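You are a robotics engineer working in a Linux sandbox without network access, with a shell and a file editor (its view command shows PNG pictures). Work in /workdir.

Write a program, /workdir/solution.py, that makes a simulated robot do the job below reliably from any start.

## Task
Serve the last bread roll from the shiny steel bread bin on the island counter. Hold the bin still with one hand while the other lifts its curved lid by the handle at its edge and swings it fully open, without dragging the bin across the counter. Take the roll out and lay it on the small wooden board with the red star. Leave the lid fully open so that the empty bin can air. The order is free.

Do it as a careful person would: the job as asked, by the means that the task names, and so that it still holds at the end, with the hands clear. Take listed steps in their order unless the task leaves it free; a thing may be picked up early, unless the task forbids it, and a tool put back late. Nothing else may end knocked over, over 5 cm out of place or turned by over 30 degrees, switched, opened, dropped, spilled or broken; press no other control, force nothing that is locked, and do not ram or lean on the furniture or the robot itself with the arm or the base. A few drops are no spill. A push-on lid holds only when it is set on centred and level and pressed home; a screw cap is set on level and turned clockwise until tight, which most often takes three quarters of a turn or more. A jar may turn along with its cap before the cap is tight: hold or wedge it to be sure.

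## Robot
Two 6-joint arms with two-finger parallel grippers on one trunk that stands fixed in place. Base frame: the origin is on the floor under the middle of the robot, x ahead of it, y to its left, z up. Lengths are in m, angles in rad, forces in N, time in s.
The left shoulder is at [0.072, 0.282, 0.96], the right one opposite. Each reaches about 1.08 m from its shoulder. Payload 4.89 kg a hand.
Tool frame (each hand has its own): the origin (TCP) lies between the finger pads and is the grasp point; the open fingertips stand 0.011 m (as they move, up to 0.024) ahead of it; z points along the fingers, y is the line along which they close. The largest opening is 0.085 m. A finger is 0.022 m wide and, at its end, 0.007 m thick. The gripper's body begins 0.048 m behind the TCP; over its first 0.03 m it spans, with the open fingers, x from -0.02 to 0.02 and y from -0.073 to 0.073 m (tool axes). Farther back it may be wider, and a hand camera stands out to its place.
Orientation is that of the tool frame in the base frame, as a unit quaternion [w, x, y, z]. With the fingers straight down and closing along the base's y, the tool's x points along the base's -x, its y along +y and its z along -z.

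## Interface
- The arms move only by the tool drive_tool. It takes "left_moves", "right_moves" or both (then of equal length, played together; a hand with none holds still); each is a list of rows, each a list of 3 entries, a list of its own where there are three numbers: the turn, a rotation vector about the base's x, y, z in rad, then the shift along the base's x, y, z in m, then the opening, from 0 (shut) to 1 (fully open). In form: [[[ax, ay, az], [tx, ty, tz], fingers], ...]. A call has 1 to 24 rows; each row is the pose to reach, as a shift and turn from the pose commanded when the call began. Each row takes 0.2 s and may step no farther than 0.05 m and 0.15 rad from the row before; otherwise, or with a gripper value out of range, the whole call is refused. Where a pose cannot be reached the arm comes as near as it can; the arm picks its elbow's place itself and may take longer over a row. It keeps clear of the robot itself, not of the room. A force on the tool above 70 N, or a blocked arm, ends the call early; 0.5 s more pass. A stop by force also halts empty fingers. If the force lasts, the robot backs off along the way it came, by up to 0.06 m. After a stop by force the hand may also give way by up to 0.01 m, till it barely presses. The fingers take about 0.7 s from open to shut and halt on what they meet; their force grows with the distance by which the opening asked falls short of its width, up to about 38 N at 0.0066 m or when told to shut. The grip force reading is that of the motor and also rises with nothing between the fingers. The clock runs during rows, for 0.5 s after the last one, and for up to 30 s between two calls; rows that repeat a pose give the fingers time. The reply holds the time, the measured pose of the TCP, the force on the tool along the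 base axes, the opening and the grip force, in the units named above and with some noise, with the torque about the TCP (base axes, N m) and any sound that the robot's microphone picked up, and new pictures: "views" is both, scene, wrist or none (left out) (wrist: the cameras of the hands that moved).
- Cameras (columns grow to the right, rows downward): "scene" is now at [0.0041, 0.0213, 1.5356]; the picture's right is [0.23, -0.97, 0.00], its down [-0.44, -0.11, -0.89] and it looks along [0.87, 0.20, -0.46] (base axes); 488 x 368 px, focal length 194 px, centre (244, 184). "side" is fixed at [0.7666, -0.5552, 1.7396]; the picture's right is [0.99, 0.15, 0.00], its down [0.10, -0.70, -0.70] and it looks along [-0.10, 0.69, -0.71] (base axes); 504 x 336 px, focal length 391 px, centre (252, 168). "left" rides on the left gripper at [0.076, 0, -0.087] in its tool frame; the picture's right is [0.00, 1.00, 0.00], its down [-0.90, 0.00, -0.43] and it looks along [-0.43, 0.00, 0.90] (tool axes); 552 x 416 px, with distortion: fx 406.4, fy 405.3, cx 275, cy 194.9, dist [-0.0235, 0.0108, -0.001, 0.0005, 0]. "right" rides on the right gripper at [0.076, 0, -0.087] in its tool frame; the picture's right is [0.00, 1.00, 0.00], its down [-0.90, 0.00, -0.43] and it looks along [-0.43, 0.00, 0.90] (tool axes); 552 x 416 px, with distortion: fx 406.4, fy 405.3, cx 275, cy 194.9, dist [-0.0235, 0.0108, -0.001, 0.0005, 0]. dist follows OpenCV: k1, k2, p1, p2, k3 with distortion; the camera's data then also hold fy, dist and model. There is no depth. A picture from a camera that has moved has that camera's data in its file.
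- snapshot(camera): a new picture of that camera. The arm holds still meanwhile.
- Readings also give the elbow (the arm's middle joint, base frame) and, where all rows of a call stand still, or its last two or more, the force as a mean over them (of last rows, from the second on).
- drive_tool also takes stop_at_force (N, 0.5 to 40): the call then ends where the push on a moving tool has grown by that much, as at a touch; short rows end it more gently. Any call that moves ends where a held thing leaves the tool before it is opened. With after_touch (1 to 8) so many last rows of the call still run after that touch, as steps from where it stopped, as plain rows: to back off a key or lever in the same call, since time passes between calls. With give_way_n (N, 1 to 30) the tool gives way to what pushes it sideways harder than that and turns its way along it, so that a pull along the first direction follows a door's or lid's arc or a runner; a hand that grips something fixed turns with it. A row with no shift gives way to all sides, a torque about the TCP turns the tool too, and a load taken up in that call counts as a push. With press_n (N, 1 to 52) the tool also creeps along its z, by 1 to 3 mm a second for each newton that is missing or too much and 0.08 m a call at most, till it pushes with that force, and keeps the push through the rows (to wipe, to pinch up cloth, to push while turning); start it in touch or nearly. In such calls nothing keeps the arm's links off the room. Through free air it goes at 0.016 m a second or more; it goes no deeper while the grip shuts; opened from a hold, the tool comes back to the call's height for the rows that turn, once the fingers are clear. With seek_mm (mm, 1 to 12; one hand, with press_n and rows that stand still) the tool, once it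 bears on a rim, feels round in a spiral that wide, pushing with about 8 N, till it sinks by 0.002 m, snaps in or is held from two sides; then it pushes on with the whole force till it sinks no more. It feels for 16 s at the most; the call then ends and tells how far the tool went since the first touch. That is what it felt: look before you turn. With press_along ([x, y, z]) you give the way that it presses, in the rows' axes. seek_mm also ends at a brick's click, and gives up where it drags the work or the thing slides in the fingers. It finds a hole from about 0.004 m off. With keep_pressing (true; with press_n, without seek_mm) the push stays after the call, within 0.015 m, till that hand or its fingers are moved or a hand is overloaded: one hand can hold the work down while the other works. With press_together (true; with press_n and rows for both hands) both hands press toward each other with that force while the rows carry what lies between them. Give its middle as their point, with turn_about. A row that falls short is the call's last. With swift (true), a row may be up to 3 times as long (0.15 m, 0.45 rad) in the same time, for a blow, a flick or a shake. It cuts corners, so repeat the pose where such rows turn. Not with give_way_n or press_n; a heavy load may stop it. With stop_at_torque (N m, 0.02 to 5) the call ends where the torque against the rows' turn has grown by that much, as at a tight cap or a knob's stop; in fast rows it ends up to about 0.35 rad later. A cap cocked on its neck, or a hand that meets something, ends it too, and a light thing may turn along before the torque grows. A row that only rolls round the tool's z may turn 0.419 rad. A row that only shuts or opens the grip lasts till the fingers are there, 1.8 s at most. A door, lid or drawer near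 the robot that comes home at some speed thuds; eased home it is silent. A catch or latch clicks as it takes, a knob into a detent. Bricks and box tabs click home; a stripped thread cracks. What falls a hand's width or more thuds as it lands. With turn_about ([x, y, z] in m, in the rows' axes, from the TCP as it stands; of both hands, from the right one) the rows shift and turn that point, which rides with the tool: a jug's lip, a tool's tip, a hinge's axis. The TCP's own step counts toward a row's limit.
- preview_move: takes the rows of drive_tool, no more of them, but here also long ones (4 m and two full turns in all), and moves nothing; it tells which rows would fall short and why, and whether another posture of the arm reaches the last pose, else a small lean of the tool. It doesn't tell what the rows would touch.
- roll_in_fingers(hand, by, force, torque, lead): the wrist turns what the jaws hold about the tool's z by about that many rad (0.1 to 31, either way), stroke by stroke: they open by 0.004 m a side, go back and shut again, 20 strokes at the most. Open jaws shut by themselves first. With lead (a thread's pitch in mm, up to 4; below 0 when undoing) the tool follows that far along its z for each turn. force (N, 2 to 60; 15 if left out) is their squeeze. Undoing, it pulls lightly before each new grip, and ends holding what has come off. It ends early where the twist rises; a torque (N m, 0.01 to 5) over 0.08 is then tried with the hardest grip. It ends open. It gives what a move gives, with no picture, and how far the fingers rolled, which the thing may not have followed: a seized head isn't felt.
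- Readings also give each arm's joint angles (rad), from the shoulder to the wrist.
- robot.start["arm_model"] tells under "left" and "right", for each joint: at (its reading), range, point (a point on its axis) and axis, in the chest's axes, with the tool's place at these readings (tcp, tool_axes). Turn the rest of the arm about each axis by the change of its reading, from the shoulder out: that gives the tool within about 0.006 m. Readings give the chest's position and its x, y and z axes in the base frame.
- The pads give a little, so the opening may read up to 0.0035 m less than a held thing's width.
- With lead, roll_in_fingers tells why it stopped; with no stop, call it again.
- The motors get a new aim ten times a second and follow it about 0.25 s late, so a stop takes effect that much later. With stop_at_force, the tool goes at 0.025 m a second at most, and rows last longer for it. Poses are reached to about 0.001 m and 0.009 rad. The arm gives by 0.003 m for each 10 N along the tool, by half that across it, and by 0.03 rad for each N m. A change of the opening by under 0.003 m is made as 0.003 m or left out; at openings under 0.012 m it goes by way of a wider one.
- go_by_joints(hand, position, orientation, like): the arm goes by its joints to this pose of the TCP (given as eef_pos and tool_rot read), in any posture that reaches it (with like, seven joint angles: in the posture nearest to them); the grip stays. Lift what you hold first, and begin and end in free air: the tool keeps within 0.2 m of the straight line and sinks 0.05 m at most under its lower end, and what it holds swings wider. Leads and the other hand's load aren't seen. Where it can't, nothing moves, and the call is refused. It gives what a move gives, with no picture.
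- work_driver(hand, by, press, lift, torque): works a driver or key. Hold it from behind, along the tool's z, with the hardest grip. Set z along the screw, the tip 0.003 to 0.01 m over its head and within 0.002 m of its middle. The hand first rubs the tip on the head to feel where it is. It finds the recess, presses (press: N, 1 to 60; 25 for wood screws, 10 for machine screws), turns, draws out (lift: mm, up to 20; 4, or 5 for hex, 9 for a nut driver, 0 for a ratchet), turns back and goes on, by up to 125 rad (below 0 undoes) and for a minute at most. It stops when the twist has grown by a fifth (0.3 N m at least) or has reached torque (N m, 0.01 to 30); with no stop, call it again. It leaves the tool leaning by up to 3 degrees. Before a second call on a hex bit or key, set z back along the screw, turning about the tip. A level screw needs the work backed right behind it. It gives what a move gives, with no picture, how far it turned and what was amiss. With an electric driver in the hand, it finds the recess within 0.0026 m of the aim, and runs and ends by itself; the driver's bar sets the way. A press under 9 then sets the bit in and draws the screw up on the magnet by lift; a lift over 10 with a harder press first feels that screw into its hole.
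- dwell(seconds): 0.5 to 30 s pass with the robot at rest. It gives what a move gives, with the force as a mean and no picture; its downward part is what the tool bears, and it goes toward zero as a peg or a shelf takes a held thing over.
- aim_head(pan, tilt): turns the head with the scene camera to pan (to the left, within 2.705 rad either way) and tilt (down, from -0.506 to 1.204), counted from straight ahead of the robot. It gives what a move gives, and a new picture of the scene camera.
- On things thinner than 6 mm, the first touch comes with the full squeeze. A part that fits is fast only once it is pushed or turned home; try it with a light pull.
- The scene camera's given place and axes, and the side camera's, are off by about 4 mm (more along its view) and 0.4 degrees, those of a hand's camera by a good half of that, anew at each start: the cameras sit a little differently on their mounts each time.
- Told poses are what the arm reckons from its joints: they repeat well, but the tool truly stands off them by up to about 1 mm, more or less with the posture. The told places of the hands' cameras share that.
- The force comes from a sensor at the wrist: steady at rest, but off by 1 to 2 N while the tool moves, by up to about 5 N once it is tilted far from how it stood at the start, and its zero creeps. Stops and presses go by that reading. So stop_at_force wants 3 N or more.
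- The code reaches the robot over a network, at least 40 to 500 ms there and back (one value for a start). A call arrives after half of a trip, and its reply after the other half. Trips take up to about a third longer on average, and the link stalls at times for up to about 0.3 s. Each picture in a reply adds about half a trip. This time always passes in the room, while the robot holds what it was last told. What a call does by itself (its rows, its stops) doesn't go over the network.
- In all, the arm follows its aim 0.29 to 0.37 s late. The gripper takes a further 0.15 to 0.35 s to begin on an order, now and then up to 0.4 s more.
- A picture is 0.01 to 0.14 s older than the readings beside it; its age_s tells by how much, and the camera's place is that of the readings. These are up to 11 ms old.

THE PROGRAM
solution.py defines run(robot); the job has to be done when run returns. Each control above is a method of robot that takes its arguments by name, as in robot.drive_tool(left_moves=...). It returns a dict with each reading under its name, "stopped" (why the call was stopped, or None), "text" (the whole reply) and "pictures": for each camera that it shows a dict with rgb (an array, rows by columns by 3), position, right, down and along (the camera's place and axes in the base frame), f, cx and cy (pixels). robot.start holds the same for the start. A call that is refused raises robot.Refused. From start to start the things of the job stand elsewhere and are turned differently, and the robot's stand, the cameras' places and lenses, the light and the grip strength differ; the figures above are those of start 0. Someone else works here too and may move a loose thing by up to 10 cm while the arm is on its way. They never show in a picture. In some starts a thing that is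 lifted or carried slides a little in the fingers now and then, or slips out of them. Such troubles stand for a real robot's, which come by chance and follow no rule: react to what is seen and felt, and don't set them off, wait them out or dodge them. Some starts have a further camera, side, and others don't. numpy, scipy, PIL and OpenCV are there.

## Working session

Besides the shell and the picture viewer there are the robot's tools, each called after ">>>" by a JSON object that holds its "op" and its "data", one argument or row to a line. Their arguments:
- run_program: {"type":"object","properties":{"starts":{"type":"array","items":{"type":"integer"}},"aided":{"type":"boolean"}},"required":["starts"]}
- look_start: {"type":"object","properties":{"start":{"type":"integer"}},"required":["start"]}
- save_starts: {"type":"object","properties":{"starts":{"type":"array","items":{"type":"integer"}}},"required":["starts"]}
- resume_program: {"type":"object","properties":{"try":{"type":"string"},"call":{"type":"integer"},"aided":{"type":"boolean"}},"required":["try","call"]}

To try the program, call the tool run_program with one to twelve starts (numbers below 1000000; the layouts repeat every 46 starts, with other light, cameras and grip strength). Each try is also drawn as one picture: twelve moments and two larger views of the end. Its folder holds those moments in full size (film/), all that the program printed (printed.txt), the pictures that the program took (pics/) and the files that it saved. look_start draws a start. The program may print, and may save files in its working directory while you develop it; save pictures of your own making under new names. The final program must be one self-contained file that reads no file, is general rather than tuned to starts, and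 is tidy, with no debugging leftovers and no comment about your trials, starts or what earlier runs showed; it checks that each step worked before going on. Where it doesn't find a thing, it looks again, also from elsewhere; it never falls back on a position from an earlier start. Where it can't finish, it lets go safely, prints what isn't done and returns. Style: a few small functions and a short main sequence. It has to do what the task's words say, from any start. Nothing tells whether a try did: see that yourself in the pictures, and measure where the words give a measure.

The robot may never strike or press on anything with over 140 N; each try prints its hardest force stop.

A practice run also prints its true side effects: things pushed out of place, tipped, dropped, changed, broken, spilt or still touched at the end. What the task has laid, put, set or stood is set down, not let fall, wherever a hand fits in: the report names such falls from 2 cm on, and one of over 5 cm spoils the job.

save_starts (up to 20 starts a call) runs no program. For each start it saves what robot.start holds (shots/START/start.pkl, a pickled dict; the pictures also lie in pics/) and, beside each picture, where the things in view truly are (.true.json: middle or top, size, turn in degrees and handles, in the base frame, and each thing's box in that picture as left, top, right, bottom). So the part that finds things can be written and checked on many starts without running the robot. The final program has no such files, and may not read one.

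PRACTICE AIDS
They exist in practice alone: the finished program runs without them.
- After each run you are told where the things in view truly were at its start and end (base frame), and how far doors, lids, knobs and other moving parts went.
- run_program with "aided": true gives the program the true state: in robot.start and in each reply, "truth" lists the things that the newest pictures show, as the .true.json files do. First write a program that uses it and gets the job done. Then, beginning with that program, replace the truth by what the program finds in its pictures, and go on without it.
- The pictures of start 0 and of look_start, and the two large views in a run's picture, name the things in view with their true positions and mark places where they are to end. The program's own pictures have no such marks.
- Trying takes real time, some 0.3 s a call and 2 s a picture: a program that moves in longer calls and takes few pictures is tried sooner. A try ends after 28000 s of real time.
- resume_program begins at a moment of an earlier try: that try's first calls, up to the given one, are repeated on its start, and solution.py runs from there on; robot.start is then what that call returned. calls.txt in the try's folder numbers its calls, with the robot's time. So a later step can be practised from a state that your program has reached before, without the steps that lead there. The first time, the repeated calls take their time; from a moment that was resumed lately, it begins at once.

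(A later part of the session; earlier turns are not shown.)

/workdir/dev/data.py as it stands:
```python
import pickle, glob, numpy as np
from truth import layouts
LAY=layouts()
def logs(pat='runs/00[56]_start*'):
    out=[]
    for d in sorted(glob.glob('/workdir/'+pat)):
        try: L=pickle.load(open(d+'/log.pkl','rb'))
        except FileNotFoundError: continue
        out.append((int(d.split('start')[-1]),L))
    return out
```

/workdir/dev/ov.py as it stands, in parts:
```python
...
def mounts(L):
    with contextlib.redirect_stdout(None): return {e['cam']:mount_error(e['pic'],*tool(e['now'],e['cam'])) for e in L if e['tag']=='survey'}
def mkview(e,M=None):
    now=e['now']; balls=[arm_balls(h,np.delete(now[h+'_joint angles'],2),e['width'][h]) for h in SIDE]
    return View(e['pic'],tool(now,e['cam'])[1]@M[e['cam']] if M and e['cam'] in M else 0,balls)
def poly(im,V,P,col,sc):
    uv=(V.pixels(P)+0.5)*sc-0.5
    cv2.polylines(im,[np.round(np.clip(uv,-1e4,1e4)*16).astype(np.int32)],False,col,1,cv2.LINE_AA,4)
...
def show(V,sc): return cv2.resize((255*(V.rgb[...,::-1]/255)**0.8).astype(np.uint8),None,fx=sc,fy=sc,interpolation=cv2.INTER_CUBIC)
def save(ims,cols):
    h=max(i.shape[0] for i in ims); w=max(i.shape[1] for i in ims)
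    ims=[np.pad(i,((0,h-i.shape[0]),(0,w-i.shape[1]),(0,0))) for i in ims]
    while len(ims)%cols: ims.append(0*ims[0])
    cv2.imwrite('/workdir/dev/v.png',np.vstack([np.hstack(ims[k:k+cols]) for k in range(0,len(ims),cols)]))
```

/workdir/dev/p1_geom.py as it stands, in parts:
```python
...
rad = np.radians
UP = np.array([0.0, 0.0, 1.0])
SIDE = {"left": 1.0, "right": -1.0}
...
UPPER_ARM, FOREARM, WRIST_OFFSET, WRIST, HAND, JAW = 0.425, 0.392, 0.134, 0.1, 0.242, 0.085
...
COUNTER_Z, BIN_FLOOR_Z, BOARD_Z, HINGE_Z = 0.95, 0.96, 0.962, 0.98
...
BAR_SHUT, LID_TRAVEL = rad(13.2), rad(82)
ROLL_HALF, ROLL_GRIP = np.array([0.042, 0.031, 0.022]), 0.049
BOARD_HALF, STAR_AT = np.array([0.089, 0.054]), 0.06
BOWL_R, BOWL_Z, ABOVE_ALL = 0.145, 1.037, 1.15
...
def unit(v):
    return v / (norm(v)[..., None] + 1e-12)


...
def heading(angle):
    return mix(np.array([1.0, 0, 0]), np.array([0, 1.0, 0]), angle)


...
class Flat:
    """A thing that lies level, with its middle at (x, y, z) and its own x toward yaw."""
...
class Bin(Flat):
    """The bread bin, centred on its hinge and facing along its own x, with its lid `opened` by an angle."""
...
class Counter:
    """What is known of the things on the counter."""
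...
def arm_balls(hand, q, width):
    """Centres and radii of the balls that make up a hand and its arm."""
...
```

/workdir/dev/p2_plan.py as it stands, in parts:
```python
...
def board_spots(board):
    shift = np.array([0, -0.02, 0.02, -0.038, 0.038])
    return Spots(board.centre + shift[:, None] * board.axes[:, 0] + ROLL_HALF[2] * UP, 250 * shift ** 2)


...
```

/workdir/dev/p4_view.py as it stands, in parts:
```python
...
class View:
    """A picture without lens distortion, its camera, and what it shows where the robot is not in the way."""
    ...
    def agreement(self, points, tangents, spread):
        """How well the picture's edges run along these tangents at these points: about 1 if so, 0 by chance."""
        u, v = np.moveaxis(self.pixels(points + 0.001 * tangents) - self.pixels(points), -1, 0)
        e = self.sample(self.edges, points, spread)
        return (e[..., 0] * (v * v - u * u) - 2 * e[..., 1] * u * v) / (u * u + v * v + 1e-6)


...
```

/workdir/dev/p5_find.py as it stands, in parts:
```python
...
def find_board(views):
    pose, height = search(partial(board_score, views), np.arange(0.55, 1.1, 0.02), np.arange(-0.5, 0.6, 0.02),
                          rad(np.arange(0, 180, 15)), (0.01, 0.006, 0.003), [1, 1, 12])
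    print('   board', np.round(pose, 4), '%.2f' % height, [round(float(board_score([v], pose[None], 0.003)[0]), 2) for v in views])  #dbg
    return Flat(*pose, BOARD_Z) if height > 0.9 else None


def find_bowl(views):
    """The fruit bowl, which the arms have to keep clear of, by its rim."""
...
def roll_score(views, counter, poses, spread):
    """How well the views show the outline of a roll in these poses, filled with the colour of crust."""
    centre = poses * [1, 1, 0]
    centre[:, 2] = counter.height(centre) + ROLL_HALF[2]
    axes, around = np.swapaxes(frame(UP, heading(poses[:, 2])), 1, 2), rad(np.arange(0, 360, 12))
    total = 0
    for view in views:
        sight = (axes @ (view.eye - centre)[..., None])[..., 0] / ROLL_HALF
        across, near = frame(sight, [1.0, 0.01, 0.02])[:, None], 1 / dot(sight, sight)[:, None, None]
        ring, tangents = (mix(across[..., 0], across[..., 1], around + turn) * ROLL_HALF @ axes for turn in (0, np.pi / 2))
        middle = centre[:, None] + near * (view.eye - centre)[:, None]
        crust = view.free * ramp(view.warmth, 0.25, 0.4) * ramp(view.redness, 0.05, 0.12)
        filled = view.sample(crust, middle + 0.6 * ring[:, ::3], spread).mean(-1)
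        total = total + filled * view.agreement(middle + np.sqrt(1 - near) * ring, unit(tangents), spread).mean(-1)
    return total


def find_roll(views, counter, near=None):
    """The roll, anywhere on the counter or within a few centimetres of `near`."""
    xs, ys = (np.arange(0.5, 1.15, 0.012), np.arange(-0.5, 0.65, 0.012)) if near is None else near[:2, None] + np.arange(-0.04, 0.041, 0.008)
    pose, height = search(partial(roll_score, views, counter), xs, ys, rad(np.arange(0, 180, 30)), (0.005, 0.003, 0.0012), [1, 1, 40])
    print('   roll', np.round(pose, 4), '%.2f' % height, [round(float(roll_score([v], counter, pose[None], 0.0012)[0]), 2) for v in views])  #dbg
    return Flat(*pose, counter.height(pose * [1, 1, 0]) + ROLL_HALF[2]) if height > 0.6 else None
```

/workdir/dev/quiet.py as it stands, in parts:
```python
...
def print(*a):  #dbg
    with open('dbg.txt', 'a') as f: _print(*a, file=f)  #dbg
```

View /workdir/dev/v.png

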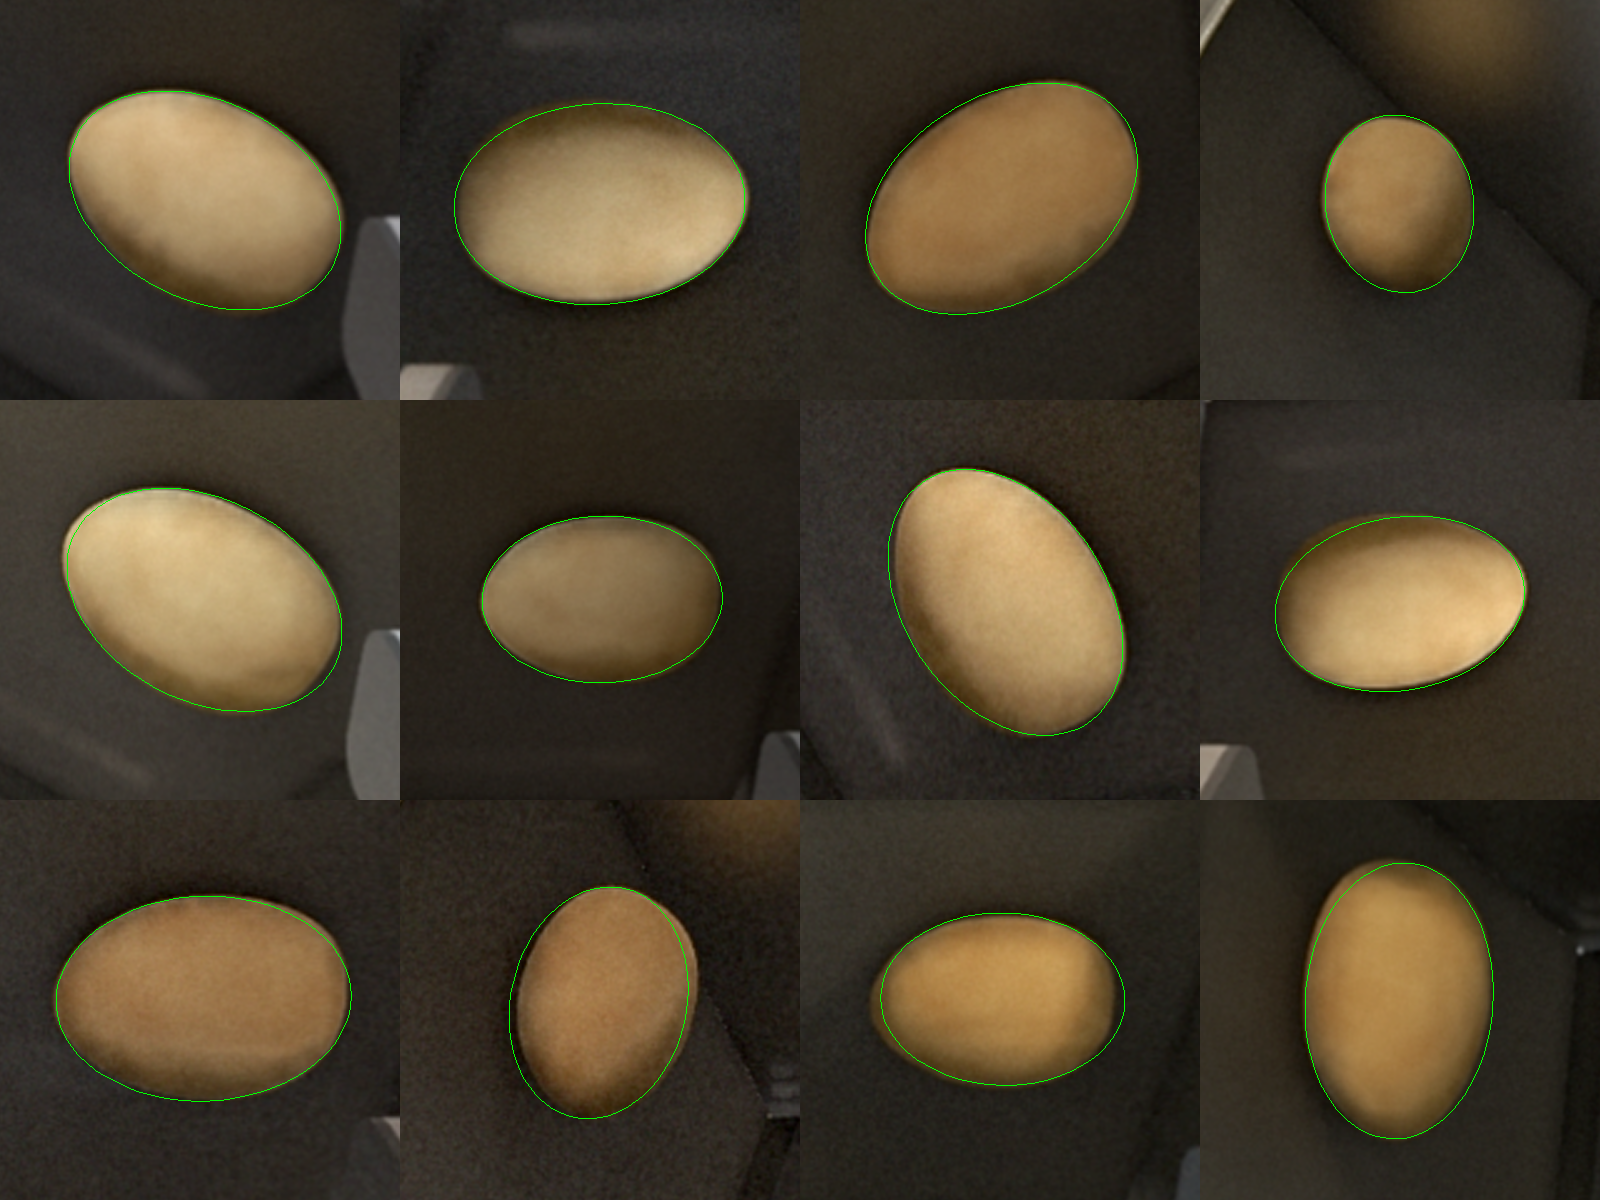

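```bash
cd /workdir/dev && python3 - <<'E'
s=open('p1_geom.py').read()
s=s.replace("ROLL_HALF, ROLL_GRIP = np.array([0.042, 0.031, 0.022]), 0.049","ROLL_HALF, ROLL_RISE, ROLL_GRIP = np.array([0.043, 0.033, 0.023]), 0.021, 0.046")
open('p1_geom.py','w').write(s)
s=open('p5_find.py').read()
s=s.replace("+ ROLL_HALF[2]","+ ROLL_RISE")
s=s.replace("filled * view.agreement(middle + np.sqrt(1 - near) * ring, unit(tangents), spread).mean(-1)","filled * np.minimum(view.agreement(middle + np.sqrt(1 - near) * ring, unit(tangents), spread), 1).mean(-1)")
open('p5_find.py','w').write(s)
s=open('p2_plan.py').read()
s=s.replace("ROLL_HALF[2] * UP","ROLL_RISE * UP")
open('p2_plan.py','w').write(s)
E
cat > v9.py <<'E'
from ov import *
from p5_find import *
D=dict(logs()); M=mounts(D[46]); L=pickle.load(open('../runs/007_start46/log.pkl','rb'))
C=Counter(); C.bin=Bin(*LAY[0]['bin'],LID_TRAVEL); C.board=Flat(*LAY[0]['board'],BOARD_Z)
for e in L:
    if e['tag'] in('pregrasp','near','laid2','end'):
        tr=[x for x in e['truth'] if x['name']=='bread roll']; print(e['tag'],tr and tr[0]['centre']); find_roll([mkview(e,M)],C,np.array(tr[0]['centre']))
ims=[]
for i in (0,1,5,10,15,21):
    S=pickle.load(open(f'../shots/{i}/start.pkl','rb')); balls=[arm_balls(h,np.delete(S[h+'_joint angles'],2),JAW) for h in SIDE]
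    vs=[View(S['pictures'][c],0,balls) for c in ('scene','side')]
    vs+=[mkview(e) for e in D[i or 46] if e['tag']=='survey' and e['cam']=='right' and i]
    print(i); b=find_bowl(vs); find_board(vs[:2])
    for V in vs:
        im=show(V,1.0); 
        if b: poly(im,V,b.centre+BOWL_R*heading(rad(np.arange(0,361,6))),(0,255,0),1.0)
        ims.append(im)
    if not i: ims.append(0*im)
save(ims[:12],3)
E
time python3 v9.py
```

```text
pregrasp [0.888, 0.271, 0.981]
   roll [0.8854 0.27   1.4392] 0.92 [0.92]
near [0.888, 0.271, 0.981]
   roll [0.888  0.2734 1.0232] 0.54 [0.54]
laid2 [0.897, -0.079, 0.983]
   roll [ 0.8862 -0.0774 -0.072 ] 0.46 [0.47]
end [0.897, -0.079, 0.983]
   roll [ 0.882  -0.0708  0.2676] 0.76 [0.76]
end [0.897, -0.079, 0.983]
   roll [ 0.8962 -0.0816  3.194 ] 0.86 [0.86]
0
   bowl [ 0.8327 -0.3313  0.    ] 1.49
   board [ 0.888  -0.077   3.2834] 1.61 [0.3, 1.31]
1
   bowl [ 0.834  -0.3813  0.    ] 1.51
   board [ 0.721  -0.127   0.1778] 2.08 [0.81, 1.28]
5
   bowl [ 0.8547 -0.446   0.    ] 1.71
   board [ 0.908  -0.176   0.3534] 1.72 [0.45, 1.27]
10
   bowl [ 0.8927 -0.376   0.    ] 1.20
   board [ 0.803  -0.155   3.0816] 1.90 [0.86, 1.04]
15
   bowl [ 0.8327 -0.3247  0.    ] 2.22
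   board [ 0.8    -0.009   3.5616] 1.12 [0.93, 0.19]
21
   bowl [ 0.84   -0.3813  0.    ] 1.46
   board [ 0.888  -0.148   3.1918] 1.29 [0.02, 1.26]
real	0m4.357s
user	0m4.186s
sys	0m0.324s
```

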